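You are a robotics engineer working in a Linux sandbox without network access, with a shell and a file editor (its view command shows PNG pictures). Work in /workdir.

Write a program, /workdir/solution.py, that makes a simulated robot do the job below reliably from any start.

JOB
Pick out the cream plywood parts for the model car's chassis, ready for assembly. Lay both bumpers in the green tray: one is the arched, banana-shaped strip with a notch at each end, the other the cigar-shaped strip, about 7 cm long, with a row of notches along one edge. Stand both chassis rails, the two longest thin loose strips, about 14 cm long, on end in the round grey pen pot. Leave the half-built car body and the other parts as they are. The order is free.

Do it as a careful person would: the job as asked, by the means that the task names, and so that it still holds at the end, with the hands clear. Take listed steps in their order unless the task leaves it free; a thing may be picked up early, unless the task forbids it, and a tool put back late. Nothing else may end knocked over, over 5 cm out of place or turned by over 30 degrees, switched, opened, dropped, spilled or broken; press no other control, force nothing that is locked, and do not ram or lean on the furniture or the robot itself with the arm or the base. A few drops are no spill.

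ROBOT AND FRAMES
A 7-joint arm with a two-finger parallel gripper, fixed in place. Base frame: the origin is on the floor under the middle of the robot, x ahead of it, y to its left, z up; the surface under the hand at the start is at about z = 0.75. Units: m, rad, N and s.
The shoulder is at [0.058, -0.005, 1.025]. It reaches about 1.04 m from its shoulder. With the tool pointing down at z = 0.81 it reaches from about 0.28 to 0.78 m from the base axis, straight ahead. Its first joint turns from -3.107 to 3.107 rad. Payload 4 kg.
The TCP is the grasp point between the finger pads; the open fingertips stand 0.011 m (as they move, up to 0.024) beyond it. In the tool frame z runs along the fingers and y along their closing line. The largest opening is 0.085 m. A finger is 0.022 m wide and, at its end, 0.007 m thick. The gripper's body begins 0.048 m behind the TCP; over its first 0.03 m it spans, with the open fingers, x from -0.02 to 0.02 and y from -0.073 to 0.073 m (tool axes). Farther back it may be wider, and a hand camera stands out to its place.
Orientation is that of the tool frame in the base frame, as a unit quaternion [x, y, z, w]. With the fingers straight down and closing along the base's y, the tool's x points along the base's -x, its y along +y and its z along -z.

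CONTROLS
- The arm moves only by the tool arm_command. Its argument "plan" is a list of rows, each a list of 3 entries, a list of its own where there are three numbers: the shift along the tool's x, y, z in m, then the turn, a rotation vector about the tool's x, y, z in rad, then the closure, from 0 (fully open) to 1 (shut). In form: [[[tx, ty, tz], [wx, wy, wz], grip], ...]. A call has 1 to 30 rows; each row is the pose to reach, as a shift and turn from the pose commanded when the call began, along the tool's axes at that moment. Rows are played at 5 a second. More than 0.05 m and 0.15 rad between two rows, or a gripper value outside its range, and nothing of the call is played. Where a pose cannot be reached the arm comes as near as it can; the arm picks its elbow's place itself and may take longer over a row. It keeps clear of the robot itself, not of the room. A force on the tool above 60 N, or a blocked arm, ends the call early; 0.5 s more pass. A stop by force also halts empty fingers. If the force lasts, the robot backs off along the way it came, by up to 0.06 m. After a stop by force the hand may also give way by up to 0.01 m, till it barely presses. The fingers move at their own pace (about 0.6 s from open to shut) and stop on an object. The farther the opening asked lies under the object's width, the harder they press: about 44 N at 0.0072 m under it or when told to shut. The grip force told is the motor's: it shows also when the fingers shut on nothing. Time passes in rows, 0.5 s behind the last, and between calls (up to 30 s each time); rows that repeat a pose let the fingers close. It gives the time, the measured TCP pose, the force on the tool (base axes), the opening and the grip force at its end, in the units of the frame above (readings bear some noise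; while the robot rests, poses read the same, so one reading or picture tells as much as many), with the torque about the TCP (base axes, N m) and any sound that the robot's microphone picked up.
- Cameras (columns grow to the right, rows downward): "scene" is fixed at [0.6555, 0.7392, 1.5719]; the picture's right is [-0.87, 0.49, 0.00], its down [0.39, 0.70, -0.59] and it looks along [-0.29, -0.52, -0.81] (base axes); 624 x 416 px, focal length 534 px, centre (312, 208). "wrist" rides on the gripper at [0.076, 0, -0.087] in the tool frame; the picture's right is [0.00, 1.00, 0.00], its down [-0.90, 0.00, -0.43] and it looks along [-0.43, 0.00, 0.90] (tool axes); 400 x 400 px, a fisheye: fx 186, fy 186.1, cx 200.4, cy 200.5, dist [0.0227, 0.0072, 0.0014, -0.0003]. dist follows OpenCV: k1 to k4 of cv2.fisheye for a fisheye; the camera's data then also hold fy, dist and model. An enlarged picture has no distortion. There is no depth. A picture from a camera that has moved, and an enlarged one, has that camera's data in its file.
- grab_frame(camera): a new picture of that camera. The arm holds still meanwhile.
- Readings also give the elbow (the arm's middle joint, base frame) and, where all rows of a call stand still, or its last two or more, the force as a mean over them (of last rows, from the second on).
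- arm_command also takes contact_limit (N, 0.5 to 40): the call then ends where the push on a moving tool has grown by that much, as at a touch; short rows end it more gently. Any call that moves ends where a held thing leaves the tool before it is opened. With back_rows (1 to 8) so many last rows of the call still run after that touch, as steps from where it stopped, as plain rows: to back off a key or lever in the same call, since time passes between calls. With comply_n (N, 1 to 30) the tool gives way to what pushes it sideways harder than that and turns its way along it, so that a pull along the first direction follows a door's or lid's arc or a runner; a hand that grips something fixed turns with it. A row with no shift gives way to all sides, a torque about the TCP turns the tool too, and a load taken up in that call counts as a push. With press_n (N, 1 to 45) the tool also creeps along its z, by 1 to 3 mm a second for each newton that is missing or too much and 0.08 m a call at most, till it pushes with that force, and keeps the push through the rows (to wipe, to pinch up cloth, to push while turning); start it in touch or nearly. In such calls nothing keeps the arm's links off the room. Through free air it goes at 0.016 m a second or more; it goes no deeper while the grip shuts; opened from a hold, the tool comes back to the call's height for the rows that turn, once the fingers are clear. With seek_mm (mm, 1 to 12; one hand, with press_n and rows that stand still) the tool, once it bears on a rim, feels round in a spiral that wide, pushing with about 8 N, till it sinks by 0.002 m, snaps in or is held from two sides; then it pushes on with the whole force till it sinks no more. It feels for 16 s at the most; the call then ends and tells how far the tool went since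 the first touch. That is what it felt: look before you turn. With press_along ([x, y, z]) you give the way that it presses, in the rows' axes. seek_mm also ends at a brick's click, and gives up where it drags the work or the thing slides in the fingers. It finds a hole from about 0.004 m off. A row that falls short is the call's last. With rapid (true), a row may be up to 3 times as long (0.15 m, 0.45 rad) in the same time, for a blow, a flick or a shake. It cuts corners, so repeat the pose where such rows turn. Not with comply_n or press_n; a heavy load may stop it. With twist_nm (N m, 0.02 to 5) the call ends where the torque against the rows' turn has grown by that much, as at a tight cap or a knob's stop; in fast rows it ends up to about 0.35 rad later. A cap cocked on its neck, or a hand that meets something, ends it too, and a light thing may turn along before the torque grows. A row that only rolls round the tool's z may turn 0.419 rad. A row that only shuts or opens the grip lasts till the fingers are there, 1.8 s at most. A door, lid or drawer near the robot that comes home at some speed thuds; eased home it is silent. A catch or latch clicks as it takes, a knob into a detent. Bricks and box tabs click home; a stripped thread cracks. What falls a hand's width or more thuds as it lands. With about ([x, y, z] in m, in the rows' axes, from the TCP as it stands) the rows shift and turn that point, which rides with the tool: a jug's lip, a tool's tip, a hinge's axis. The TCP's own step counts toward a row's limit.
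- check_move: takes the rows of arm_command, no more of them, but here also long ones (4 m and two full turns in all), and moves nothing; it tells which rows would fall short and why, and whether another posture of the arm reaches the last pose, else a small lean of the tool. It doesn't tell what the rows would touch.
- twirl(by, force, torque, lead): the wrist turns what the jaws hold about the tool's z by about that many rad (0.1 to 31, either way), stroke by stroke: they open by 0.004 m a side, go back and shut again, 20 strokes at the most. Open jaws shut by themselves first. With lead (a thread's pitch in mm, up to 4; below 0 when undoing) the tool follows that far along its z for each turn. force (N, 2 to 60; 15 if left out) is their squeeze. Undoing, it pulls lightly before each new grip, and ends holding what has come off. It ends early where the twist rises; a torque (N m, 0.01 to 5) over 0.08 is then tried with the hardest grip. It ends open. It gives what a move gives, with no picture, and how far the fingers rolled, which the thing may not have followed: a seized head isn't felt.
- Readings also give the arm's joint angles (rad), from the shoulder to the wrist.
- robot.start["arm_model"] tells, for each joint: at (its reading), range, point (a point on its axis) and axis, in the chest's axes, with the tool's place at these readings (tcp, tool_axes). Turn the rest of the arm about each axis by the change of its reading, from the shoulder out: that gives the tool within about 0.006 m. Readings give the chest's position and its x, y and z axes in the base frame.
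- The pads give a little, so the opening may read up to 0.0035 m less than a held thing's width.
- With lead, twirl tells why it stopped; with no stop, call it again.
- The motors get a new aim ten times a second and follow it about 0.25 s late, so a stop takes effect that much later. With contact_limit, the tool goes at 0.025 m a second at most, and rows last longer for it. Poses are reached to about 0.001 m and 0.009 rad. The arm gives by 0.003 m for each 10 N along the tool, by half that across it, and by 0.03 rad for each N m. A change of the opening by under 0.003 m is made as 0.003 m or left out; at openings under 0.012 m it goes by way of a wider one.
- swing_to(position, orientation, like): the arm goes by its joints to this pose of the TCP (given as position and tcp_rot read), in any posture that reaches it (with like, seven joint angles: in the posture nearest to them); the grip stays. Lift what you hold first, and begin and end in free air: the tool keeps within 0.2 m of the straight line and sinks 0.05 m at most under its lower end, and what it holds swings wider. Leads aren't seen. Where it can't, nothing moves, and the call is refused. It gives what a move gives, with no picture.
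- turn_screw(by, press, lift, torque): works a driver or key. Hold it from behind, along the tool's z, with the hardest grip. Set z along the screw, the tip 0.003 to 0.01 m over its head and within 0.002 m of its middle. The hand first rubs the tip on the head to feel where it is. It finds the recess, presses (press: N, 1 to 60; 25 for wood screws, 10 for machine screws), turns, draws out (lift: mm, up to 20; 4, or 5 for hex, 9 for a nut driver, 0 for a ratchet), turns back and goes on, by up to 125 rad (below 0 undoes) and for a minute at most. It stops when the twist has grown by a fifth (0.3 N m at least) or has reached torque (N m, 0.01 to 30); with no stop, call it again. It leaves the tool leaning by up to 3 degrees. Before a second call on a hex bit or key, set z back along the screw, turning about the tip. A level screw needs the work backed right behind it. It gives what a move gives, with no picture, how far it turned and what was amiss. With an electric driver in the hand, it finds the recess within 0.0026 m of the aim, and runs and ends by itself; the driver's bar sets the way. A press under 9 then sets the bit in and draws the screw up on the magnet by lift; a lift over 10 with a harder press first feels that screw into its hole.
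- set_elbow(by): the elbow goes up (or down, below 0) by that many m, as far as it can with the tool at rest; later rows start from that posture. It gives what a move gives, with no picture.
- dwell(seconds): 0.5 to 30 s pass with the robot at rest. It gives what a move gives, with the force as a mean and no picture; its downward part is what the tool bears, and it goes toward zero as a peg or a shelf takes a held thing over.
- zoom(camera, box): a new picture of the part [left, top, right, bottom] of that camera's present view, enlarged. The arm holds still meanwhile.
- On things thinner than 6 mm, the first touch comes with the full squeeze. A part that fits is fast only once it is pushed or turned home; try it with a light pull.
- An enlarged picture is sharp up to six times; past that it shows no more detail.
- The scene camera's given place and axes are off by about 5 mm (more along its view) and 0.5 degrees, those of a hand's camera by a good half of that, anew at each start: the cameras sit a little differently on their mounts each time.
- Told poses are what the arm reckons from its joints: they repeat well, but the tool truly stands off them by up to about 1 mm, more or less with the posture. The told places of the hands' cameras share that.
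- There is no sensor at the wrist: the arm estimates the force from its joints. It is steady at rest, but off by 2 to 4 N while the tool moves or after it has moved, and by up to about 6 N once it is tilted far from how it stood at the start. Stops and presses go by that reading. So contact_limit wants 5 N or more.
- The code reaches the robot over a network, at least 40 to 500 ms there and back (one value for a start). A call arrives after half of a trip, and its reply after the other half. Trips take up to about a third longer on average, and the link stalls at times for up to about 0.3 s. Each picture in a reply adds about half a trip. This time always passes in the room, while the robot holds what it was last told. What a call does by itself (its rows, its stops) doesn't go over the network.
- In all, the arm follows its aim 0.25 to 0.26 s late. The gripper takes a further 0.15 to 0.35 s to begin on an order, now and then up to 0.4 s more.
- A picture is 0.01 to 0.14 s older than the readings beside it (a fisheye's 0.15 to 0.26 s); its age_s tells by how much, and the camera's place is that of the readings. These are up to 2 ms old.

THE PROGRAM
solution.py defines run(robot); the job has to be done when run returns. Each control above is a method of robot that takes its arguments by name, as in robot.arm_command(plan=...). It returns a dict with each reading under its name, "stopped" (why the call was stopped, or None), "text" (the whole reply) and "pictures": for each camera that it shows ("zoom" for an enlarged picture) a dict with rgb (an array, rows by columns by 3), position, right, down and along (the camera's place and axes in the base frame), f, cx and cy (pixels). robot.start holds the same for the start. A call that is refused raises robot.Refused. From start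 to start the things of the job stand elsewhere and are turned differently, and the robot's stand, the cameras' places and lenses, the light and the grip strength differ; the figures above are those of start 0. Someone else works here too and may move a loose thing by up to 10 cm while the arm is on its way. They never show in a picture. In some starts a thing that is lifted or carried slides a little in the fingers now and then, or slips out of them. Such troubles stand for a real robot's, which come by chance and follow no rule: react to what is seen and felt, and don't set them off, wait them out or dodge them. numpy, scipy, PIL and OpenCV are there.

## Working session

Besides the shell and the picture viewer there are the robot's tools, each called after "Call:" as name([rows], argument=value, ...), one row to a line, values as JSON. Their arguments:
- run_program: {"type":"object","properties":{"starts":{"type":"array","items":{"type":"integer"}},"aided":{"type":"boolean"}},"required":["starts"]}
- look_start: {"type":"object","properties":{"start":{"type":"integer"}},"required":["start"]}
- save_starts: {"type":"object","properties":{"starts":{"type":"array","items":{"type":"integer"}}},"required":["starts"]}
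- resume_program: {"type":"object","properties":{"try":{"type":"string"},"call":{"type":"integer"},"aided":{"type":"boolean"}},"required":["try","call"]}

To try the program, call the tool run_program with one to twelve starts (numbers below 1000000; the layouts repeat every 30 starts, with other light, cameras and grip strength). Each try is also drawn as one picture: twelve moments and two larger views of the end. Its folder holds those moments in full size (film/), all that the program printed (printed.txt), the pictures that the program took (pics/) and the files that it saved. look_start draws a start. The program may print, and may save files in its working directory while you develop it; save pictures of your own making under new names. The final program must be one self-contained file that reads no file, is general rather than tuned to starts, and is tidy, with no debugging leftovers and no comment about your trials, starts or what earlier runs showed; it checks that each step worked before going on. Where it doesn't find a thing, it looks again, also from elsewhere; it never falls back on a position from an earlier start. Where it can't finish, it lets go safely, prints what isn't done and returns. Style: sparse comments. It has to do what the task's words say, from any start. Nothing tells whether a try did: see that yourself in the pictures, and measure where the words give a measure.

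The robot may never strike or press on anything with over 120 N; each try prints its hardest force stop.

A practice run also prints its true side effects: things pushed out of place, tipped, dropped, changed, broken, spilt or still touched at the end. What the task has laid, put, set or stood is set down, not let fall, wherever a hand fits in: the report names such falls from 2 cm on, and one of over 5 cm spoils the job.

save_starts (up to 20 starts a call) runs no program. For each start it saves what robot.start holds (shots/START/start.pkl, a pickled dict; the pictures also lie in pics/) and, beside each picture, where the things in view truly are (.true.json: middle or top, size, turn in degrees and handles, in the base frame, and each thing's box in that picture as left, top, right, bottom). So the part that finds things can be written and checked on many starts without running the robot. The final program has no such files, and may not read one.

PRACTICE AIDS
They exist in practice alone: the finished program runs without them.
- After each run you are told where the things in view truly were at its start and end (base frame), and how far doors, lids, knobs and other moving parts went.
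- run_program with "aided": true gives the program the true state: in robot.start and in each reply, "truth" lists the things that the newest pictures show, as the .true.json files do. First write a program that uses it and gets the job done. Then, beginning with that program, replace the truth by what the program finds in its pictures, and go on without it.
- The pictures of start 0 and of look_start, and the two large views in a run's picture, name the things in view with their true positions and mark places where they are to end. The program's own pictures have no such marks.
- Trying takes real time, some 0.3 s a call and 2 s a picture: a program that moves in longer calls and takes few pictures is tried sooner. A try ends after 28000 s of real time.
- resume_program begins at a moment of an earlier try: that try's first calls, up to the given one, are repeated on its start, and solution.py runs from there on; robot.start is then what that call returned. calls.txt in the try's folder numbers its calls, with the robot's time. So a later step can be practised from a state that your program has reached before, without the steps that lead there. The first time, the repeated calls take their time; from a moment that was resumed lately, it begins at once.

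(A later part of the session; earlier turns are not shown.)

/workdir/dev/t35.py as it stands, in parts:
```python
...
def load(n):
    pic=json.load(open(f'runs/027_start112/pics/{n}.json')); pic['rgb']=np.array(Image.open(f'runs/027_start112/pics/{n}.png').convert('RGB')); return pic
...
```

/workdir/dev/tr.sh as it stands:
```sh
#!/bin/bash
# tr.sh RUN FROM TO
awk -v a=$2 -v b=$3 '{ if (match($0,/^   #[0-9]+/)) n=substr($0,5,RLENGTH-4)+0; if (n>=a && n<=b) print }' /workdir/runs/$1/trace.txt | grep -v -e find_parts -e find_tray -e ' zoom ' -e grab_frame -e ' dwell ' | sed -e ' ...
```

```bash
cd /workdir; cat > dev/t38.py <<'E'
import pickle,sys
for run in sys.argv[1:]:
    log=pickle.load(open(f'runs/{run}/log.pkl','rb')); last=None; print(run)
    for n,(name,kw,r) in enumerate(log):
        if isinstance(r,dict):
            t=[(t['top'][:2],t['yaw']) for t in r.get('truth',[]) if t['name']=='parts tray' and 'top' in t]
            if t and t!=last: print(' ',n,name,t); last=t
            if 'press_n' in kw: print('  PRESS',n,r['text'].split('truth')[0][-420:].replace('\n',' | '))
E
python3 dev/t38.py 034_start49 034_start50 034_start54 034_start55; dev/tr.sh 034_start49 55 68 170;  dev/tr.sh 034_start54 84 98 170; dev/tr.sh 034_start55 56 70 170; grep -c 'drag ->' runs/034*/trace.txt
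```

```text
034_start49
  0 start [([0.686, 0.235], 138.0)]
  PRESS 61 83, 0.7762] | tcp_rot: [0.387, 0.922, 0.001, 0.003] | ft_force: [2.0, -4.3, 5.0] | wrist_torque: [0.39, -0.02, -0.03] | finger_gap: 0.0 | grasp_force: 26.0 | joint angles: [0.576, 1.054, 0.148, 1.004, -0.143, 1.087, 1.909] | elbow: [0.3701, 0.195, 1.2321] | joints allow a turn about the tool's z of: [5.411, -1.571] | chest position: [0.0001, -0.0001, 1.0246] | chest axes: [[1.0, 0.0, 0.0001], [0.0, 1.0, 0.0001], [-0.0001, -0.0001, 1.0]]
  185 arm_command [([0.687, 0.236], 138.0)]
  187 arm_command [([0.687, 0.235], 138.0)]
  198 arm_command [([0.685, 0.233], 137.0)]
034_start50
  0 start [([0.577, -0.324], 140.0)]
  PRESS 61 -0.3839, 0.776] | tcp_rot: [0.938, 0.348, 0.002, 0.001] | ft_force: [1.9, 1.4, 6.0] | wrist_torque: [-0.04, 0.0, 0.05] | finger_gap: 0.0 | grasp_force: 13.9 | joint angles: [-0.827, 0.96, -0.241, 1.262, 0.241, 0.944, 1.255] | elbow: [0.2883, -0.2569, 1.2679] | joints allow a turn about the tool's z of: [5.061, -2.269] | chest position: [-0.0, 0.0001, 1.0249] | chest axes: [[1.0, 0.0, 0.0001], [0.0, 1.0, -0.0001], [-0.0001, 0.0001, 1.0]]
  220 arm_command [([0.578, -0.324], 140.0)]
034_start54
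  0 start [([0.671, 0.141], 41.0)]
  PRESS 85 3, 0.0514, 0.7765] | tcp_rot: [0.905, -0.425, 0.0, -0.002] | ft_force: [-0.6, -0.5, 5.3] | wrist_torque: [0.17, 0.03, 0.01] | finger_gap: 0.0 | grasp_force: 17.0 | joint angles: [0.084, 1.047, 0.016, 1.016, -0.021, 1.075, -0.944] | elbow: [0.4239, 0.0249, 1.2348] | joints allow a turn about the tool's z of: [2.443, -4.538] | chest position: [0.0001, 0.0001, 1.0248] | chest axes: [[1.0, 0.0, 0.0001], [0.0, 1.0, 0.0], [-0.0001, 0.0, 1.0]]
  239 arm_command [([0.663, 0.139], 34.0)]
034_start55
  0 start [([0.725, 0.125], 46.0)]
  PRESS 65 on: [0.6397, 0.0633, 0.7765] | tcp_rot: [0.931, 0.365, 0.005, 0.002] | ft_force: [1.3, 0.8, 5.5] | wrist_torque: [0.21, 0.04, 0.0] | finger_gap: 0.0 | grasp_force: 17.2 | joint angles: [0.04, 0.923, -0.129, 1.319, 0.133, 0.897, 0.548] | elbow: [0.395, 0.008, 1.279] | joints allow a turn about the tool's z of: [4.363, -2.967] | chest position: [-0.0001, -0.0, 1.025] | chest axes: [[1.0, 0.0, 0.0001], [0.0, 1.0, 0.0], [-0.0001, 0.0, 1.0]]
  116 arm_command [([0.726, 0.125], 46.0)]
  130 arm_command [([0.727, 0.125], 46.0)]
  PRESS 185 62, 0.0872, 0.7776] | tcp_rot: [0.913, -0.408, -0.001, 0.0] | ft_force: [-1.6, -1.3, 5.2] | wrist_torque: [0.23, -0.02, 0.02] | finger_gap: 0.0 | grasp_force: 17.1 | joint angles: [0.133, 1.445, 0.354, 0.087, -0.353, 1.616, -0.941] | elbow: [0.4751, 0.0489, 1.0749] | joints allow a turn about the tool's z of: [2.094, -4.014] | chest position: [-0.0002, -0.0, 1.025] | chest axes: [[1.0, 0.0, 0.0002], [0.0, 1.0, 0.0], [-0.0002, 0.0, 1.0]]
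  254 arm_command [([0.728, 0.125], 46.0)]
  255 arm_command [([0.729, 0.124], 46.0)]
 find -> [<cigar- c=[0.6384, 0.2992, 0.753] yaw=44.6 pitch=0.0 s=0.968>, view] (7.8s)
 choose_grasp -> None (1.1s)
   #57 rows=1 t=164.0 p=[0.5719, 0.2707, 0.9543] gap=0.0 g=28.8 q=[0.77, 0.75, 0.6, 1.13, -0.4, 1.36, 0.22]  
   #58 rows=25 t=170.0 p=[0.6363, 0.3017, 0.8072] gap=0.0 g=28.8 q=[0.54, 1.03, 0.16, 0.94, -0.15, 1.18, 1.95]  
 offset [0.0, 0.4, -0.0] [-0.002, 0.001, -0.002]
   #59 rows=5 t=171.9 p=[0.6364, 0.3017, 0.7842] gap=0.0 g=28.8 q=[0.54, 1.06, 0.15, 0.96, -0.15, 1.13, 1.95]  
   #60 rows=15 t=175.9 p=[0.6371, 0.3019, 0.7768] gap=0.0 g=25.4 q=[0.54, 1.07, 0.15, 0.96, -0.15, 1.12, 1.95] STOP 14: the force on the tool changed by as much as was as
 touch -> -0.0004 (0.0s)
   #61 rows=9 t=178.6 p=[0.6218, 0.3183, 0.7762] gap=0.0 g=26.0 q=[0.58, 1.05, 0.15, 1.0, -0.14, 1.09, 1.91]  
   #62 rows=3 t=180.2 p=[0.6187, 0.3199, 0.801] gap=0.0 g=28.1 q=[0.58, 1.02, 0.14, 0.99, -0.13, 1.14, 1.9]  
>> cigar-shaped bumper: the arm fell short
   #63 rows=6 t=182.3 p=[0.6188, 0.3188, 0.9554] gap=0.0 g=29.2 q=[0.56, 0.9, 0.13, 0.74, -0.1, 1.51, 1.87]  
   #64 rows=20 t=187.3 p=[0.569, 0.2666, 0.9543] gap=0.0 g=28.8 q=[0.75, 0.74, 0.56, 1.15, -0.37, 1.35, 0.21]  
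 find_pot -> [[0.4607, 0.3917], 1.6535] (0.5s)
 find -> [<cigar- c=[0.6234, 0.3154, 0.753] yaw=44.7 pitch=0.0 s=0.970>, view] (5.8s)
   #68 check every row is in reach
 choose_grasp -> Grasp(along=(0.0), facing=1, tilt=(0.3665191429188092), endwise=False) (3.0s)
   #84 rows=15 t=213.7 p=[0.6821, 0.0678, 0.7767] gap=0.0 g=22.3 q=[0.11, 1.01, 0.02, 1.1, -0.02, 1.03, -0.98] STOP 15: the force on the tool changed by as much as was as
 touch -> -0.0005 (0.0s)
   #85 rows=9 t=216.1 p=[0.7003, 0.0514, 0.7765] gap=0.0 g=17.0 q=[0.08, 1.05, 0.02, 1.02, -0.02, 1.08, -0.94]  
   #86 rows=3 t=217.2 p=[0.6988, 0.0494, 0.8023] gap=0.0 g=21.9 q=[0.08, 1.01, 0.02, 1.0, -0.02, 1.12, -0.94]  
 drag -> True (1.7s)
   #87 rows=6 t=219.3 p=[0.6995, 0.0504, 0.9513] gap=0.0 g=21.8 q=[0.09, 0.89, 0.03, 0.77, -0.03, 1.48, -0.94]  
   #88 rows=12 t=222.3 p=[0.6027, 0.0609, 0.9513] gap=0.0 g=22.5 q=[0.01, 0.64, -0.19, 1.27, 0.13, 1.24, -0.11]  
 find_pot -> [[0.8194, 0.1762], 0.1389] (0.5s)
 find -> [<cigar- c=[0.6951, 0.0558, 0.753] yaw=39.9 pitch=0.0 s=0.966>, view] (6.5s)
   #92 check every row is in reach
 choose_grasp -> Grasp(along=(0.0), facing=-1, tilt=(-0.24434609527920614), endwise=False) (1.6s)
   #93 rows=1 t=233.4 p=[0.6029, 0.061, 0.951] gap=0.0248 g=0.1 q=[0.01, 0.65, -0.19, 1.27, 0.13, 1.24, -0.11]  
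   #94 rows=30 t=240.0 p=[0.6931, 0.0538, 0.8812] gap=0.0248 g=0.0 q=[0.16, 0.78, 0.29, 1.27, -0.44, 0.96, -2.18]  
>> cigar-shaped bumper: the arm fell short
   #95 rows=4 t=241.4 p=[0.6928, 0.0541, 0.9552] gap=0.0248 g=0.0 q=[0.17, 0.72, 0.32, 1.16, -0.41, 1.14, -2.24]  
   #96 rows=28 t=247.7 p=[0.6199, 0.05, 0.956] gap=0.0248 g=0.0 q=[-0.01, 0.68, -0.2, 1.18, 0.13, 1.29, -0.1]  
 find_pot -> [[0.8202, 0.2108], 0.1237] (0.4s)
   #56 swing_to rows=0 t=157.1 p=[0.5843, 0.0707, 1.0049] gap=0.0257 g=0.1 q=[0.13, 0.56, -0.0, 1.23, 0.0, 1.35, -0.02]  
   #57 rows=2 t=158.1 p=[0.5844, 0.0705, 0.9544] gap=0.0257 g=0.0 q=[0.13, 0.59, -0.0, 1.34, 0.0, 1.22, -0.02]  
 find_pot -> [[0.5304, -0.121], 0.3206] (0.9s)
 find -> [<cigar- c=[0.6572, 0.0817, 0.753] yaw=133.0 pitch=0.0 s=0.964>, view] (9.5s)
 choose_grasp -> None (0.6s)
   #61 rows=1 t=172.4 p=[0.5844, 0.0705, 0.9547] gap=0.0 g=21.3 q=[0.13, 0.59, -0.0, 1.34, 0.0, 1.22, -0.02]  
   #62 rows=13 t=175.7 p=[0.6552, 0.0798, 0.807] gap=0.0 g=22.2 q=[0.07, 0.92, -0.13, 1.21, 0.12, 1.02, 0.53]  
 offset [0.1, 0.2, -0.2] [0.004, 0.001, -0.005]
   #63 rows=5 t=177.3 p=[0.6549, 0.0798, 0.7846] gap=0.0 g=22.0 q=[0.07, 0.95, -0.13, 1.23, 0.13, 0.97, 0.53]  
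   #64 rows=15 t=180.7 p=[0.6555, 0.0798, 0.7766] gap=0.0 g=17.8 q=[0.07, 0.96, -0.12, 1.23, 0.13, 0.96, 0.53] STOP 14: the force on the tool changed by as much as was as
 touch -> -0.0006 (0.0s)
   #65 rows=9 t=183.1 p=[0.6397, 0.0633, 0.7765] gap=0.0 g=17.2 q=[0.04, 0.92, -0.13, 1.32, 0.13, 0.9, 0.55]  
   #66 rows=3 t=184.3 p=[0.6379, 0.0614, 0.8015] gap=0.0 g=21.3 q=[0.04, 0.89, -0.13, 1.31, 0.13, 0.96, 0.55]  
>> cigar-shaped bumper: the arm fell short
   #67 rows=6 t=186.1 p=[0.6378, 0.0612, 0.9557] gap=0.0 g=22.0 q=[0.03, 0.72, -0.15, 1.1, 0.1, 1.32, 0.57]  
   #68 rows=8 t=188.3 p=[0.5815, 0.0727, 0.9549] gap=0.0 g=21.8 q=[0.13, 0.58, -0.02, 1.35, 0.01, 1.21, -0.01]  
 find_pot -> [[0.5291, -0.1199], 0.3052] (0.7s)
runs/034_start49/trace.txt:0
runs/034_start50/trace.txt:1
runs/034_start54/trace.txt:1
runs/034_start55/trace.txt:1
```

```bash
cd /workdir && cat dev/build.sh && wc -l src/*.py && cat src/d_job.py
```

```text
#!/bin/bash
cd /workdir; cat src/a_head.py src/b_vision.py src/c_arm.py src/d_job.py > dev/sol.py
if [ "$1" = final ]; then cp dev/sol.py solution.py; else cat dev/sol.py dev/wrap.py > solution.py; fi
python3 -c "import ast;ast.parse(open('solution.py').read())"; wc -l solution.py; date
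  220 src/a_head.py
  445 src/b_vision.py
  263 src/c_arm.py
  790 src/d_job.py
 1718 total
# ---------------------------------------------------------------- grasps and placements

LOOK_HEIGHT = TABLE + 0.205
APPROACH = 0.11
HOVER = 0.03
POT_HOVER = 0.15
RAIL_LEAN = np.radians(14)
RELEASE = 0.009


@lru_cache(None)
def waist(shape, along, span, endwise):
    """How pads that touch a shape over some span close on it: middle, width and heading."""
    if endwise:
        origin, skews = [0, along], [90]
    else:
        origin, skews = [along, 0], [0] if shape is RAIL else range(-24, 25, 2)
    fits = []
    for skew in np.radians(skews):
        axes = turn(skew * UP)[:2, :2]
        run, across = ((shape.edge - origin) @ axes).T
        held = across[np.abs(run) < span / 2 + 0.0005]
        fits.append((origin + axes[:, 1] * (held.min() + held.max()) / 2, np.ptp(held), skew))
    return min(fits, key=lambda fit: fit[1] + 0.002 * abs(fit[2]))


def pad_span(tilt):
    """The length of a lying part's edge that a tilted pad touches."""
    return PLY / abs(np.tan(tilt))


@dataclass
class Grasp:
    """A pinch on a lying part with the corners of tilted pads: across it, or end to end."""
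    along: float
    facing: int
    tilt: float
    endwise: bool = False

    def on(self, part):
        """The pose with the fingertips on the part's bed, the opening for it, and the width held."""
        span, side = pad_span(self.tilt), -np.sign(self.tilt)
        middle, width, skew = waist(part.shape, self.along, span, self.endwise)
        gap = width + (0.012 if part.shape is RAIL else 0.008)
        way, normal = self.facing * part.axes @ heading(skew), part.axes[:, 2]
        corner = part.points(middle) + side * span / 2 * way - (PLY + 0.002 * part.sloping) * normal
        pose = Pose.of(corner, np.column_stack([way, np.cross(way, normal), -normal]))
        pose.tilt += self.tilt
        pose.p -= pose.R @ [side * PAD_HALF, 0, tip_length(gap)]
        return pose.unwound(), gap, width

    def resembles(self, other):
        return (self.facing, self.endwise) == (other.facing, other.endwise) and self.tilt * other.tilt > 0


def grasp_options(part):
    """Grasps with their costs, each where the part doesn't widen under the pads' rising edges."""
    if part.shape is RAIL:
        for degrees, cost in ((30, 0), (20, 0.3), (38, 0.5), (12, 1.2)):
            tilt = np.radians(degrees)
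            yield cost, Grasp(-0.0495 + pad_span(tilt) / 2, 1, tilt)
            yield cost + 0.3, Grasp(0.0445 - pad_span(tilt) / 2, -1, tilt)
        return
    straight = 0.0185 if part.shape is BANANA else 0.022
    for (degrees, cost), sign in product(((21, 0), (14, 0.1), (29, 0.4), (9, 0.8)), (1, -1)):
        tilt = sign * np.radians(degrees)
        for along, facing in product(np.linspace(-0.012, 0.012, 7), (1, -1)):
            spare = straight - abs(along) - pad_span(tilt) / 2
            if spare > 0:
                yield cost + 60 * abs(along) + 2 * ramp(spare, 0.006, 0), Grasp(along, facing, tilt)
        if part.shape is BANANA and not part.sloping:
            yield cost, Grasp(-0.008 + pad_span(tilt) / 2, sign, tilt, endwise=True)


def shortfall(distance, wanted):
    """A cost that is zero from the wanted distance on and large at a collision."""
    lack = max(1 - distance / wanted, 0)
    return 3 * lack ** 2 + 4 * (distance < 0.001)


def cheapest(options, extra, tries):
    """Rank (cost, option) pairs, working out the extra cost only where it could matter."""
    ranked = []
    for cost, option in sorted(options, key=lambda pair: pair[0])[:tries]:
        if len(ranked) > 2 and cost > ranked[2][0] - 0.3 or ranked and ranked[0][0] < cost - 0.5:
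            break
        more = extra(option)
        if np.isfinite(more):
            ranked = sorted(ranked + [(cost + more, option)], key=lambda pair: pair[0])
    return ranked


def resting(held, gap, spot, yaw, tip=0.0):
    """The pose that has a held part lying on a spot along a heading, level but for a tip."""
    level = np.clip(np.arctan2(held.axes[0, 2], -held.axes[2, 2]), -0.8, 0.8)
    pose = Pose(np.zeros(3), 0.0, level + tip)
    pose.yaw = yaw - pose.carry(held).yaw
    part = pose.carry(held)
    lowest = min(part.outline()[:, 2].min() - PLY, (tip_corners(gap) @ pose.R[2]).min())
    return replace(pose, p=spot - at_height(part.centre, lowest)).unwound()


def lay_options(tray, held, gap, laid):
    """Poses that lay a held bumper in the tray, with their costs; it leaves room for the other."""
    offsets = (0.021, 0.015) if gap > 0.04 or len(laid) else (0.008,)
    slots = [(0, side * offset, 0, 0) for side in (1, -1) for offset in offsets]
    slots += [(side * 0.026, 0, yaw, 2) for side in (1, -1) for yaw in (55, 70, 110, 125)]
    if len(laid):
        slots += product((-0.03, -0.012, 0.012, 0.03), (-0.018, 0, 0.018), range(0, 180, 30), [0.7])
    walls = tray.walls()
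    for (x, y, yaw, cost), flip, tip in product(slots, (0, 180), (0, 0.2, -0.2)):
        pose = resting(held, gap, tray.points([x, y], TRAY_FLOOR), tray.yaw + np.radians(yaw + flip), tip)
        outline = pose.carry(held).outline()
        room = min(tray.room(outline).min(), clearance(pose, gap + RELEASE, walls),
                   cdist(outline[::3, :2], laid[::3, :2]).min(initial=1) - 0.001)
        # A finger may come down on the other bumper: that leaves a drop of only its thickness.
        cost += ramp(clearance(pose, gap + RELEASE, laid), 0.005, 0)
        yield cost + 15 * abs(tip) + shortfall(room, 0.01), pose


def stand_options(pot, held, gap, standing):
    """Poses that set a held rail's free end on the pot's floor, its top leaning near the far rim."""
    way = held.axes[:, 0] * np.sign(held.axes[:, 0] @ [0.8, 0, 0.6])
    foot = held.centre + way * RAIL.length / 2 - held.axes[:, 2] * PLY / 2
    tilt = RAIL_LEAN - np.arctan2(way[0], way[2])
    others = np.vstack([np.linspace(a, b, 40) for a, b in standing] + [np.zeros((0, 3))])
    rim = at_height(pot, POT_TOP) + (POT_RADIUS - 0.001) * circle(72)
    spots = ((0.011, 0.002), (-0.011, 0.002), (0.014, -0.01), (-0.014, -0.01))
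    for bearing, (aside, back) in product(np.radians(np.arange(-165, 166, 15)), spots):
        pose = Pose(np.zeros(3), np.arctan2(pot[1], pot[0]) + bearing, tilt)
        ahead = heading(pose.yaw)
        pose.p = at_height(pot, POT_FLOOR) - back * ahead + aside * np.cross(UP, ahead) - pose.R @ foot
        room = min(clearance(pose.shifted(up * UP), gap + RELEASE, others, held)
                   for up in (0, 0.03, 0.06, 0.09))
        cost = shortfall(room - 0.006, 0.016) + shortfall(clearance(pose, gap + RELEASE, rim), 0.008)
        # Rails that lean different ways can be told apart afterwards.
        cost += sum(ramp(unit(at_height(a - b, 0)) @ ahead, 0.6, 0.9) for a, b in standing)
        yield cost + 0.5 * (back < 0), pose


def descent(goal, held):
    """The way down to a placing pose; it begins where the camera sees the place past the part."""
    if held.shape is not RAIL:
        return [goal.shifted(HOVER * UP), goal]
    hover, lookout = goal.shifted(POT_HOVER * UP), replace(goal, tilt=max(goal.tilt, -0.5))
    return [lookout.shifted(hover.carry(held).foot() - lookout.carry(held).foot()), hover, goal]


# ---------------------------------------------------------------- looking

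class Bench:
    """What is known of the table and the things on it, and the looks that keep it up to date."""

    def __init__(self, robot, arm):
        self.robot, self.arm = robot, arm
        pictures = robot.start["pictures"]
        self.home, self.home_view = arm.pose, View(pictures["wrist"])
        self.offset, self.calibrated = np.zeros(3), False
        self.table = table_outline([View(picture) for picture in pictures.values()])
        self.grid = Grid(np.maximum(self.table.min(0), -REACH) - 0.04,
                         np.minimum(self.table.max(0), REACH) + 0.04, 0.003)
        self.levels = np.linspace(TRAY_TOP + 0.004, CLUTTER_TOP, 9)
        self.solid = np.array([self.grid.fill(self.table)] * len(self.levels))
        self.pot = self.tray = None
        self.leads = {thing: [] for thing in ("pot", "tray", RAIL, CIGAR, BANANA)}
        self.fresh, self.laid, self.snags, self.standing = set(), {}, [], []

    def workspace(self, grid):
        top = ndimage.binary_dilation(grid.fill(self.table), iterations=int(0.02 / grid.step))
        return top & (np.linalg.norm(grid.xy, axis=-1) < REACH)

    def inland(self, point):
        """How far a point lies inside the table's edge."""
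        return cv2.pointPolygonTest(self.table.astype(np.float32), tuple(point[:2]), True)

    def frame(self, name):
        centre, yaw = (self.pot, 0.0) if name == "pot" else (self.tray.centre, self.tray.yaw)
        return Pose(at_height(centre, 0), yaw)

    def wrist_view(self, picture):
        now = self.arm.measured
        view = View(picture, now.R @ self.offset, now.R)
        for box, side in product(hand_boxes(self.arm.gap)[:2], (1, -1)):
            view.hide(now.p + np.array(list(product(*box.T))) * [1, side, 1] @ now.R.T)
        return view

    def zoom(self, points):
        """A wrist close-up that takes in some points."""
        self.arm.settle()
        now, view = self.arm.measured, self.home_view
        uv = view.pixels(((points - now.p) @ now.R - self.offset) @ self.home.R.T + self.home.p)
        size = np.array(view.blue.shape[::-1])
        half = np.clip(np.ptp(uv, axis=0).max() / 2 + 4, 20, 0.35 * size[0])
        middle = np.clip((uv.min(0) + uv.max(0)) / 2, half + 12, size - half - 12)
        box = [int(v) for v in np.r_[middle - half, middle + half]]
        return self.wrist_view(self.robot.zoom(camera="wrist", box=box)["pictures"]["zoom"])

    def close_up(self, points):
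        """A close-up of points on the table, without the floor beyond its edge."""
        view = self.zoom(points)
        if min(map(self.inland, points)) < 0.015:
            view.hide_floor()
        return view

    def calibrate(self):
        arm = self.arm
        pads = np.vstack([tip_corners(FULL_GAP), tip_corners(0.02) + [0.008, 0, 0]])
        views, gaps = [], []
        for gap in (FULL_GAP, 0.026):
            arm.grip(gap)
            views.append(self.zoom(arm.measured.p + pads @ arm.measured.R.T))
            gaps.append(arm.gap)
        offset, score = camera_offset(*views, gaps, arm.measured.p)
        if score > 0.5:
            self.offset, self.calibrated = offset, True

    def glance(self):
        """A wide wrist picture: it clears free space and brings pot and tray up to date."""
        view = self.wrist_view(self.robot.grab_frame(camera="wrist")["pictures"]["wrist"])
        if self.arm.load is not None:
            view.hide(self.arm.measured.carry(self.arm.load).outline())
        self.carve(view)
        grid = Grid.around(view.eye, 0.3, 0.003)
        allowed = self.workspace(grid)
        self.fresh = set()
        high = view.eye[2] > POT_TOP + 0.05
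        if high:
            pot, score = find_pot(view, grid, allowed)
            shift = at_height(pot - self.pot, 0) if self.pot is not None else UP
            if score > (0.5 if np.linalg.norm(shift) < 0.012 else 1.15):
                self.standing = [(foot + shift, top + shift) for foot, top in self.standing]
                self.pot, self.leads["pot"] = pot, [pot]
                self.fresh.add("pot")
        # The tray is measured best from above; other views only have to bear that out.
        tray = self.tray if self.tray and tray_shows(view, self.tray, 0.2) else None
        if tray is None or high and np.linalg.norm(view.eye[:2] - tray.centre) < 0.08:
            tray = find_tray(view, grid, allowed) or tray
        if tray:
            if self.tray is not None:
                tray.yaw = self.tray.yaw + wrap(2 * (tray.yaw - self.tray.yaw)) / 2
            self.tray, self.leads["tray"] = tray, [tray.centre]
            self.fresh.add("tray")
        return view

    def carve(self, view, part=None):
        """Space is free along every ray that ends on the table, on something small or on a part."""
        grid = Grid.around(view.eye, 0.45, 0.0015)
        ground = at_height(grid.xy, FACE)
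        seen = view.sees(ground) & (np.linalg.norm(ground - view.eye, axis=-1) < 0.5)
        low = view.top(np.maximum(view.bare, view.green), grid, FACE) > 0.5
        if part:
            low |= ndimage.binary_dilation(grid.fill(view.onto(part.outline(), FACE)), iterations=2)
        inland = ndimage.binary_erosion(grid.fill(self.table), iterations=20, border_value=1)
        labels, _ = ndimage.label(ndimage.binary_opening(~((low | ~inland) & seen)))
        free = (np.bincount(labels.ravel()) * grid.step ** 2 < 0.002)[labels] | (labels == 0)
        free = (ndimage.binary_erosion(free) & seen).astype(np.uint8)
        for layer, z in zip(self.solid, self.levels):
            cells = (view.onto(at_height(self.grid.xy, z), FACE)[..., :2] - grid.low) / grid.step
            layer &= cv2.remap(free, cells.astype(np.float32), None, cv2.INTER_NEAREST) == 0

    def survey(self):
        """Note where the scene camera suggests to look for each thing."""
        whole = View(self.robot.grab_frame(camera="scene")["pictures"]["scene"])
        area = self.workspace(self.grid)
        (pot, score), tray = find_pot(whole, self.grid, area), find_tray(whole, self.grid, area)
        self.leads["pot"] = [pot] if score > 0.7 else []
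        self.leads["tray"] = [tray.centre] if tray else []
        ground, size = at_height(self.grid.xy[area], FACE), np.array(whole.blue.shape[::-1])
        ground = ground[whole.sees(ground)]
        found = []
        if len(ground):
            uv = whole.pixels(ground)
            span = size * np.clip(0.0013 / whole.grain(ground.mean(0)), 0.4, 0.6)
            low, high = np.minimum(uv.min(0), size - span), np.maximum(uv.max(0) - span, 0)
            counts = np.ceil(np.maximum(high - low, 0) / (0.7 * span)).astype(int) + 1
            for corner in product(*map(np.linspace, low, high, counts)):
                inside = np.all((uv > corner) & (uv < corner + span), 1)
                if inside.mean() > 0.04:
                    box = [int(v) for v in np.r_[corner, corner + span]]
                    view = View(self.robot.zoom(camera="scene", box=box)["pictures"]["zoom"])
                    grid = Grid(ground[inside].min(0) - 0.03, ground[inside].max(0) + 0.03, 0.002)
                    for shape in (RAIL, CIGAR, BANANA):
                        found += find_parts(view, shape, grid, 3, self.workspace(grid))
        for shape in (RAIL, CIGAR, BANANA):
            spots = []
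            for part in sorted(found, key=lambda p: -p.score):
< truncated lines 297-492 >
...))

        def clear(leg, z):
            return all(pose.carry(arm.load).foot()[2] > TABLE + 0.02
                       and clearance(pose, arm.gap, obstacles, arm.load) > 0.011
                       for pose in between([lifted(end, z) for end in leg], 0.012, 0.08))

        stops = [start] + between([start, replace(goal, p=at_height(goal.p, start.p[2]))], 0.06, 0.4)
        levels = base + np.arange(0, 0.25, 0.0125)
        heights = [next((z for z in levels if clear(leg, z)), levels[-1]) for leg in zip(stops, stops[1:])]
        heights = np.maximum([start.p[2]] + heights, heights + heights[-1:])
        return [lifted(stop, z) for stop, z in zip(stops, heights)]

    def route(self, goal):
        """A way to a pose that keeps the load low, over the table and wide of the pot."""
        arm, bench = self.arm, self.bench
        obstacles = np.vstack([bench.obstacles(), bench.berth()])
        ways = [self.skim(arm.pose, goal, obstacles) + [goal]]
        if arm.load.shape is RAIL:
            spots = list(np.linspace(arm.pose.p, goal.p, 5)[:4])
            spots += [at_height(bench.pot, 0) - 0.17 * heading(goal.yaw + a) for a in (-0.8, 0, 0.8)]
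            for spot in spots:
                stage = replace(arm.pose, p=at_height(spot, arm.pose.p[2]), yaw=goal.yaw)
                turning = self.skim(arm.pose, stage, obstacles)
                ways.append(turning + self.skim(turning[-1], goal, obstacles) + [goal])

        def risk(way):
            spots = [pose.carry(arm.load).centre for pose in between([arm.pose] + way, 0.03, 0.1)]
            falls = sum(ramp(p[2] - TABLE, 0.02, 0.2) + ramp(bench.inland(p), 0.03, 0) for p in spots)
            return falls + 5 * arm.kinematics.trace(arm.q, [arm.pose] + way)[1]

        return min(ways, key=risk)

    def deliveries(self, start, q, held, gap, obstacles):
        """Ranked poses that put a held part in its place, the arm coming from start in posture q."""
        bench = self.bench
        if held.shape is RAIL:
            options = stand_options(bench.pot, held, gap, bench.standing)
        else:
            options = lay_options(bench.tray, held, gap, bench.contents())

        def extra(pose):
            kinematics, (lookout, *rest) = self.arm.kinematics, descent(pose, held)
            strain = kinematics.trace(q, [start, *kinematics.way(start, lookout), lookout, *rest])[1]
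            room = clearance(pose, gap + RELEASE, obstacles)
            turning = (0.15 if held.shape is RAIL else 0.05) * abs(pose.yaw - start.yaw)
            return strain + shortfall(room, 0.01) + turning

        return cheapest(options, extra, 150)

    def approach(self, pose):
        """The way to a grasp: across at the present height, then part of the way down."""
        kinematics, start = self.arm.kinematics, self.arm.pose
        across = kinematics.way(start, replace(pose, p=at_height(pose.p, start.p[2])))
        return across[1:] + [kinematics.drawn_in(pose.shifted(APPROACH * UP))]

    def choose_grasp(self, part, flat, tried):
        """The best grasp that is clear of the neighbours and lets the part be put in its place."""
        arm, tall = self.arm, self.bench.obstacles()
        tall = tall[np.linalg.norm(tall[:, :2] - part.centre[:2], axis=1) < 0.3]
        beyond = self.bench.obstacles(with_pot=part.shape is not RAIL)
        options = []
        for cost, grasp in grasp_options(part):
            pose, gap, width = grasp.on(part)
            down = between([self.approach(pose)[-1], pose.shifted(HOVER * UP), pose], 0.016, 1)
            room = min(clearance(step, gap, tall) for step in down)
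            fits = room > -0.002 and clearance(pose, width, tall) > 0.001 and -0.55 < pose.tilt < 0.7
            if fits and arm.kinematics.in_reach(pose):
                cost += shortfall(room, 0.012) + shortfall(clearance(pose, gap, flat), 0.004)
                cost += sum(2.0 * (grasp == other) + 1.5 * grasp.resembles(other) for other in tried)
                options.append((cost, grasp))

        def extra(grasp):
            pose, _, width = grasp.on(part)
            hover = pose.shifted(HOVER * UP)
            q, strain = arm.kinematics.trace(arm.q, [arm.pose, *self.approach(pose), hover, pose, hover])
            ends = self.deliveries(hover, q, pose.take(part), width, beyond) if q is not None else []
            return strain + ends[0][0] if ends else np.inf

        for _, grasp in cheapest(options, extra, 400):
            pose = grasp.on(part)[0]
            if arm.can_follow(self.approach(pose) + [pose.shifted(HOVER * UP), pose]):
                return grasp
        return None

    def pick(self, part, grasp, flat, misses):
        """Take a part; after misses, also where it is hard to see or lies on something."""
        arm, bench = self.arm, self.bench
        pose, gap, _ = grasp.on(part)
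        arm.grip(gap)
        arm.go(*self.approach(pose))
        pot = bench.pot
        bench.glance()
        if np.linalg.norm(bench.pot - pot) > 0.012 and clearance(pose, gap, bench.obstacles()) < 0.01:
            raise Mishap("the pot was moved into the way")
        arm.go(pose.shifted(HOVER * UP), step=0.025)
        seen = bench.confirm(part)
        if seen is None and not misses:
            raise Mishap("it is not where it was")
        part = seen or part
        pose, gap, width = grasp.on(part)
        pose.yaw = arm.pose.yaw + wrap(pose.yaw - arm.pose.yaw)
        arm.go(pose.shifted(HOVER * UP))
        # At first the fingers stay above whatever a part lies on, so as not to pinch that too.
        shallow = part.raised and misses < 2 and clearance(pose, width, flat) < 0.001
        depth = part.centre[2] - FACE + (-PLY - 0.0005 if shallow else 0.005)
        height = arm.touch(pose, 0.005, 0 if part.sloping else depth)
        if height is not None and height > (0.008 if misses else 0.002):
            raise Mishap("a finger came down on something")
        lengthening = tip_length(width) - tip_length(arm.gap)
        if lengthening > 0.001:
            arm.go(arm.pose.shifted((0.0004 - lengthening) * arm.pose.R[:, 2]))
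        # A bumper's curved edges would shoot out of the hardest grip.
        for opening, least in ((width - 0.004, 2.0), (0 if part.shape is RAIL else width - 0.004, FIRM)):
            arm.grip(opening)
            if arm.squeeze < least or abs(arm.gap - width) > 0.004:
                arm.release(max(arm.gap + 0.004, width + 0.004))
                raise Mishap("the fingers missed it")
        self.origin = at_height(part.centre, part.centre[2] - PLY), part.yaw
        arm.load = arm.pose.take(part)
        arm.go(arm.pose.shifted(HOVER * UP), step=0.008)
        bench.check_load()

    def drag(self, part, flat):
        """Slide a part to a freer place under the shut fingertips; False if they can't get at it."""
        arm, tall = self.arm, self.bench.obstacles()
        near = np.vstack([tall, flat])[:, :2]

        def freedom(shift):
            return min(cdist(part.outline()[::4, :2] + k * shift[:2], near).min() / k
                       for k in (0.25, 0.5, 0.75, 1)) - (self.bench.inland(part.centre + shift) < 0.03)

        def cost(pose):
            way = [*self.approach(pose), pose, pose.shifted(shift)]
            room = min(clearance(step, 0, tall) for step in between(way[-3:], 0.012, 1))
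            strain = arm.kinematics.trace(arm.q, [arm.pose] + way)[1] if room > 0.001 else np.inf
            return strain + shortfall(room, 0.006) + 200 * np.linalg.norm((pose.p - part.centre)[:2])

        shift = max(0.025 * circle(16), key=freedom)
        poses = [Pose(part.centre + share * shift + tip_length(0) * UP, part.yaw + k * np.pi / 4).unwound()
                 for share, k in product((0, 0.12, 0.24, 0.36), range(8))]
        pose = min(poses, key=cost)
        if not np.isfinite(cost(pose)):
            return False
        arm.grip(0)
        arm.go(*self.approach(pose), pose.shifted(HOVER * UP))
        height = arm.touch(pose, 0.008, 0.006)
        if height is not None and height < 0.005:
            arm.play(between([arm.pose, arm.pose.shifted(shift)], 0.003, 1), press_n=6)
            arm.pose = arm.measured
        arm.go(arm.pose.shifted(HOVER * UP), step=0.012)
        return True

    def deliver(self):
        """Carry the load over its place, look again, and put it there once nothing has shifted."""
        arm, bench = self.arm, self.bench
        rail = arm.load.shape is RAIL
        name = "pot" if rail else "tray"
        for _ in range(6):
            obstacles = bench.obstacles(with_pot=not rail)
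            for _, goal in self.deliveries(arm.pose, arm.q, arm.load, arm.gap, obstacles):
                lookout, *rest = descent(goal, arm.load)
                way = self.route(lookout)
                if arm.can_follow(way + rest):
                    break
            else:
                raise Mishap(f"there is no way into the {name}")
            planned = bench.frame(name).take(goal.carry(arm.load))
            arm.go(*way, step=0.03)
            bench.check_load()
            bench.glance()
            if name not in bench.fresh:
                bench.locate(name)
                continue
            drift = bench.frame(name).carry(planned).ends() - goal.carry(arm.load).ends()
            if np.linalg.norm(drift, axis=1).max() < 0.009:
                lower = np.argmin(goal.carry(arm.load).ends()[:, 2])
                goal = goal.shifted(drift[lower] if rail else at_height(drift.mean(0), 0))
                if self.stand(goal) if rail else self.lay(goal):
                    return
        raise Mishap(f"it could not be put into the {name}")

    def lay(self, goal):
        arm = self.arm
        arm.go(goal.shifted(HOVER * UP))
        height = arm.touch(goal, 0.007, 0.006)
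        arrived = height is None or height < 0.007
        if arrived:
            arm.release(arm.gap + RELEASE)
        else:
            self.bench.snags.append(goal.carry(arm.load).outline())
        arm.go(goal.shifted(HOVER * UP), step=0.012)
        return arrived

    def stand(self, goal):
        arm, bench = self.arm, self.bench
        arm.go(goal.shifted(POT_HOVER * UP))
        height = arm.touch(goal, 0.008, 0.012)
        foot, top = sorted(arm.pose.carry(arm.load).ends(), key=lambda end: end[2])
        inside = bench.in_pot(foot)
        if inside and (height is None or height < 0.015):
            arm.release(arm.gap + RELEASE + 0.003)
            bench.standing.append((foot, top))
            self.stood += 1
            arm.go(arm.pose.shifted(-0.05 * arm.pose.R[:, 2]), step=0.012)
            return True
        if inside:
            bench.standing.append((at_height(foot, POT_FLOOR), foot))
        arm.go(goal.shifted(POT_HOVER * UP), step=0.015)
        return False

    def recover(self):
        """Put back whatever is held, or else down where it is, and take the hand up."""
        arm = self.arm
        for attempt in range(3):
            try:
                if arm.load is not None:
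                    if attempt < 2:
                        arm.rise(arm.pose.p[2] + 0.02)
                        back = resting(arm.load, arm.gap, *self.origin)
                        arm.go(*self.route(back.shifted(HOVER * UP)), step=0.03)
                    else:
                        back = arm.pose.shifted((FACE - arm.pose.carry(arm.load).foot()[2]) * UP)
                    arm.touch(back, 0.01, 0.01)
                    arm.release(arm.gap + RELEASE)
                return arm.rise(LOOK_HEIGHT)
            except Exception as trouble:
                print("while backing off:", trouble)

    def fetch(self, shape):
        """Bring one loose part of a shape to its place; True once it has been taken there."""
        bench, tried, last, lost, drags = self.bench, [], None, None, 0
        for _ in range(7):
            self.origin = None
            try:
                if shape is RAIL and lost is not None and self.fell_into_pot(lost):
                    return True
                part, view = bench.find(shape)
                if part is None:
                    print(f"{shape.name}: not found")
                    if shape is RAIL:
                        self.stood = bench.count_standing(2)
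                    return False
                fell_far = lost is not None and lost[2] > TRAY_FLOOR + 0.065
                if shape is not RAIL and bench.in_tray(part) and not fell_far:
                    return True
                if last is None or np.linalg.norm(part.centre - last) > 0.01:
                    tried = []
                last, flat = part.centre, litter(view, part)
                bench.look_round(part)
                grasp = self.choose_grasp(part, flat, tried)
                if grasp is None:
                    if drags < 2 and self.drag(part, flat):
                        drags += 1
                        continue
                    print(f"{shape.name}: there is no safe way to take it")
                    return False
                tried.append(grasp)
                self.pick(part, grasp, flat, misses=len(tried) - 1)
                self.deliver()
                return True
            except (Mishap, self.robot.Refused) as trouble:
                print(f"{shape.name}: {trouble}")
                if self.origin is not None and self.arm.load is None:
                    lost = self.arm.pose.p
                self.recover()
                if self.origin is not None:
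                    bench.leads[shape][:1] = [at_height(self.arm.pose.p, FACE)]
        return False

    def fell_into_pot(self, lost):
        near = np.linalg.norm(lost[:2] - self.bench.pot) < 0.12
        inside = near and self.bench.count_standing(self.stood + 1) > self.stood
        self.stood += int(inside)
        return inside

    def check(self, shape):
        if shape is not RAIL:
            self.bench.check_tray()
        elif self.stood:
            self.stood = min(self.stood, self.bench.count_standing(self.stood))
        else:
            self.bench.locate("pot")

    def undone(self):
        bumpers = [shape for shape in (CIGAR, BANANA) if shape not in self.bench.laid]
        return bumpers + [RAIL] * (2 - self.stood)

    def run(self):
        self.bench.survey()
        for _ in range(3):
            try:
                self.check(CIGAR)
                self.check(RAIL)
                for shape in self.undone():
                    if self.fetch(shape):
                        del self.bench.leads[shape][:1]
                    self.check(shape)
                self.check(CIGAR)
            except Exception as trouble:
                print(trouble)
            self.recover()
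            if not self.undone():
                return print("Both bumpers lie in the tray and both rails stand in the pot.")
        print("Not seen in place:", ", ".join(shape.name for shape in self.undone()))


def run(robot):
    Job(robot).run()
```

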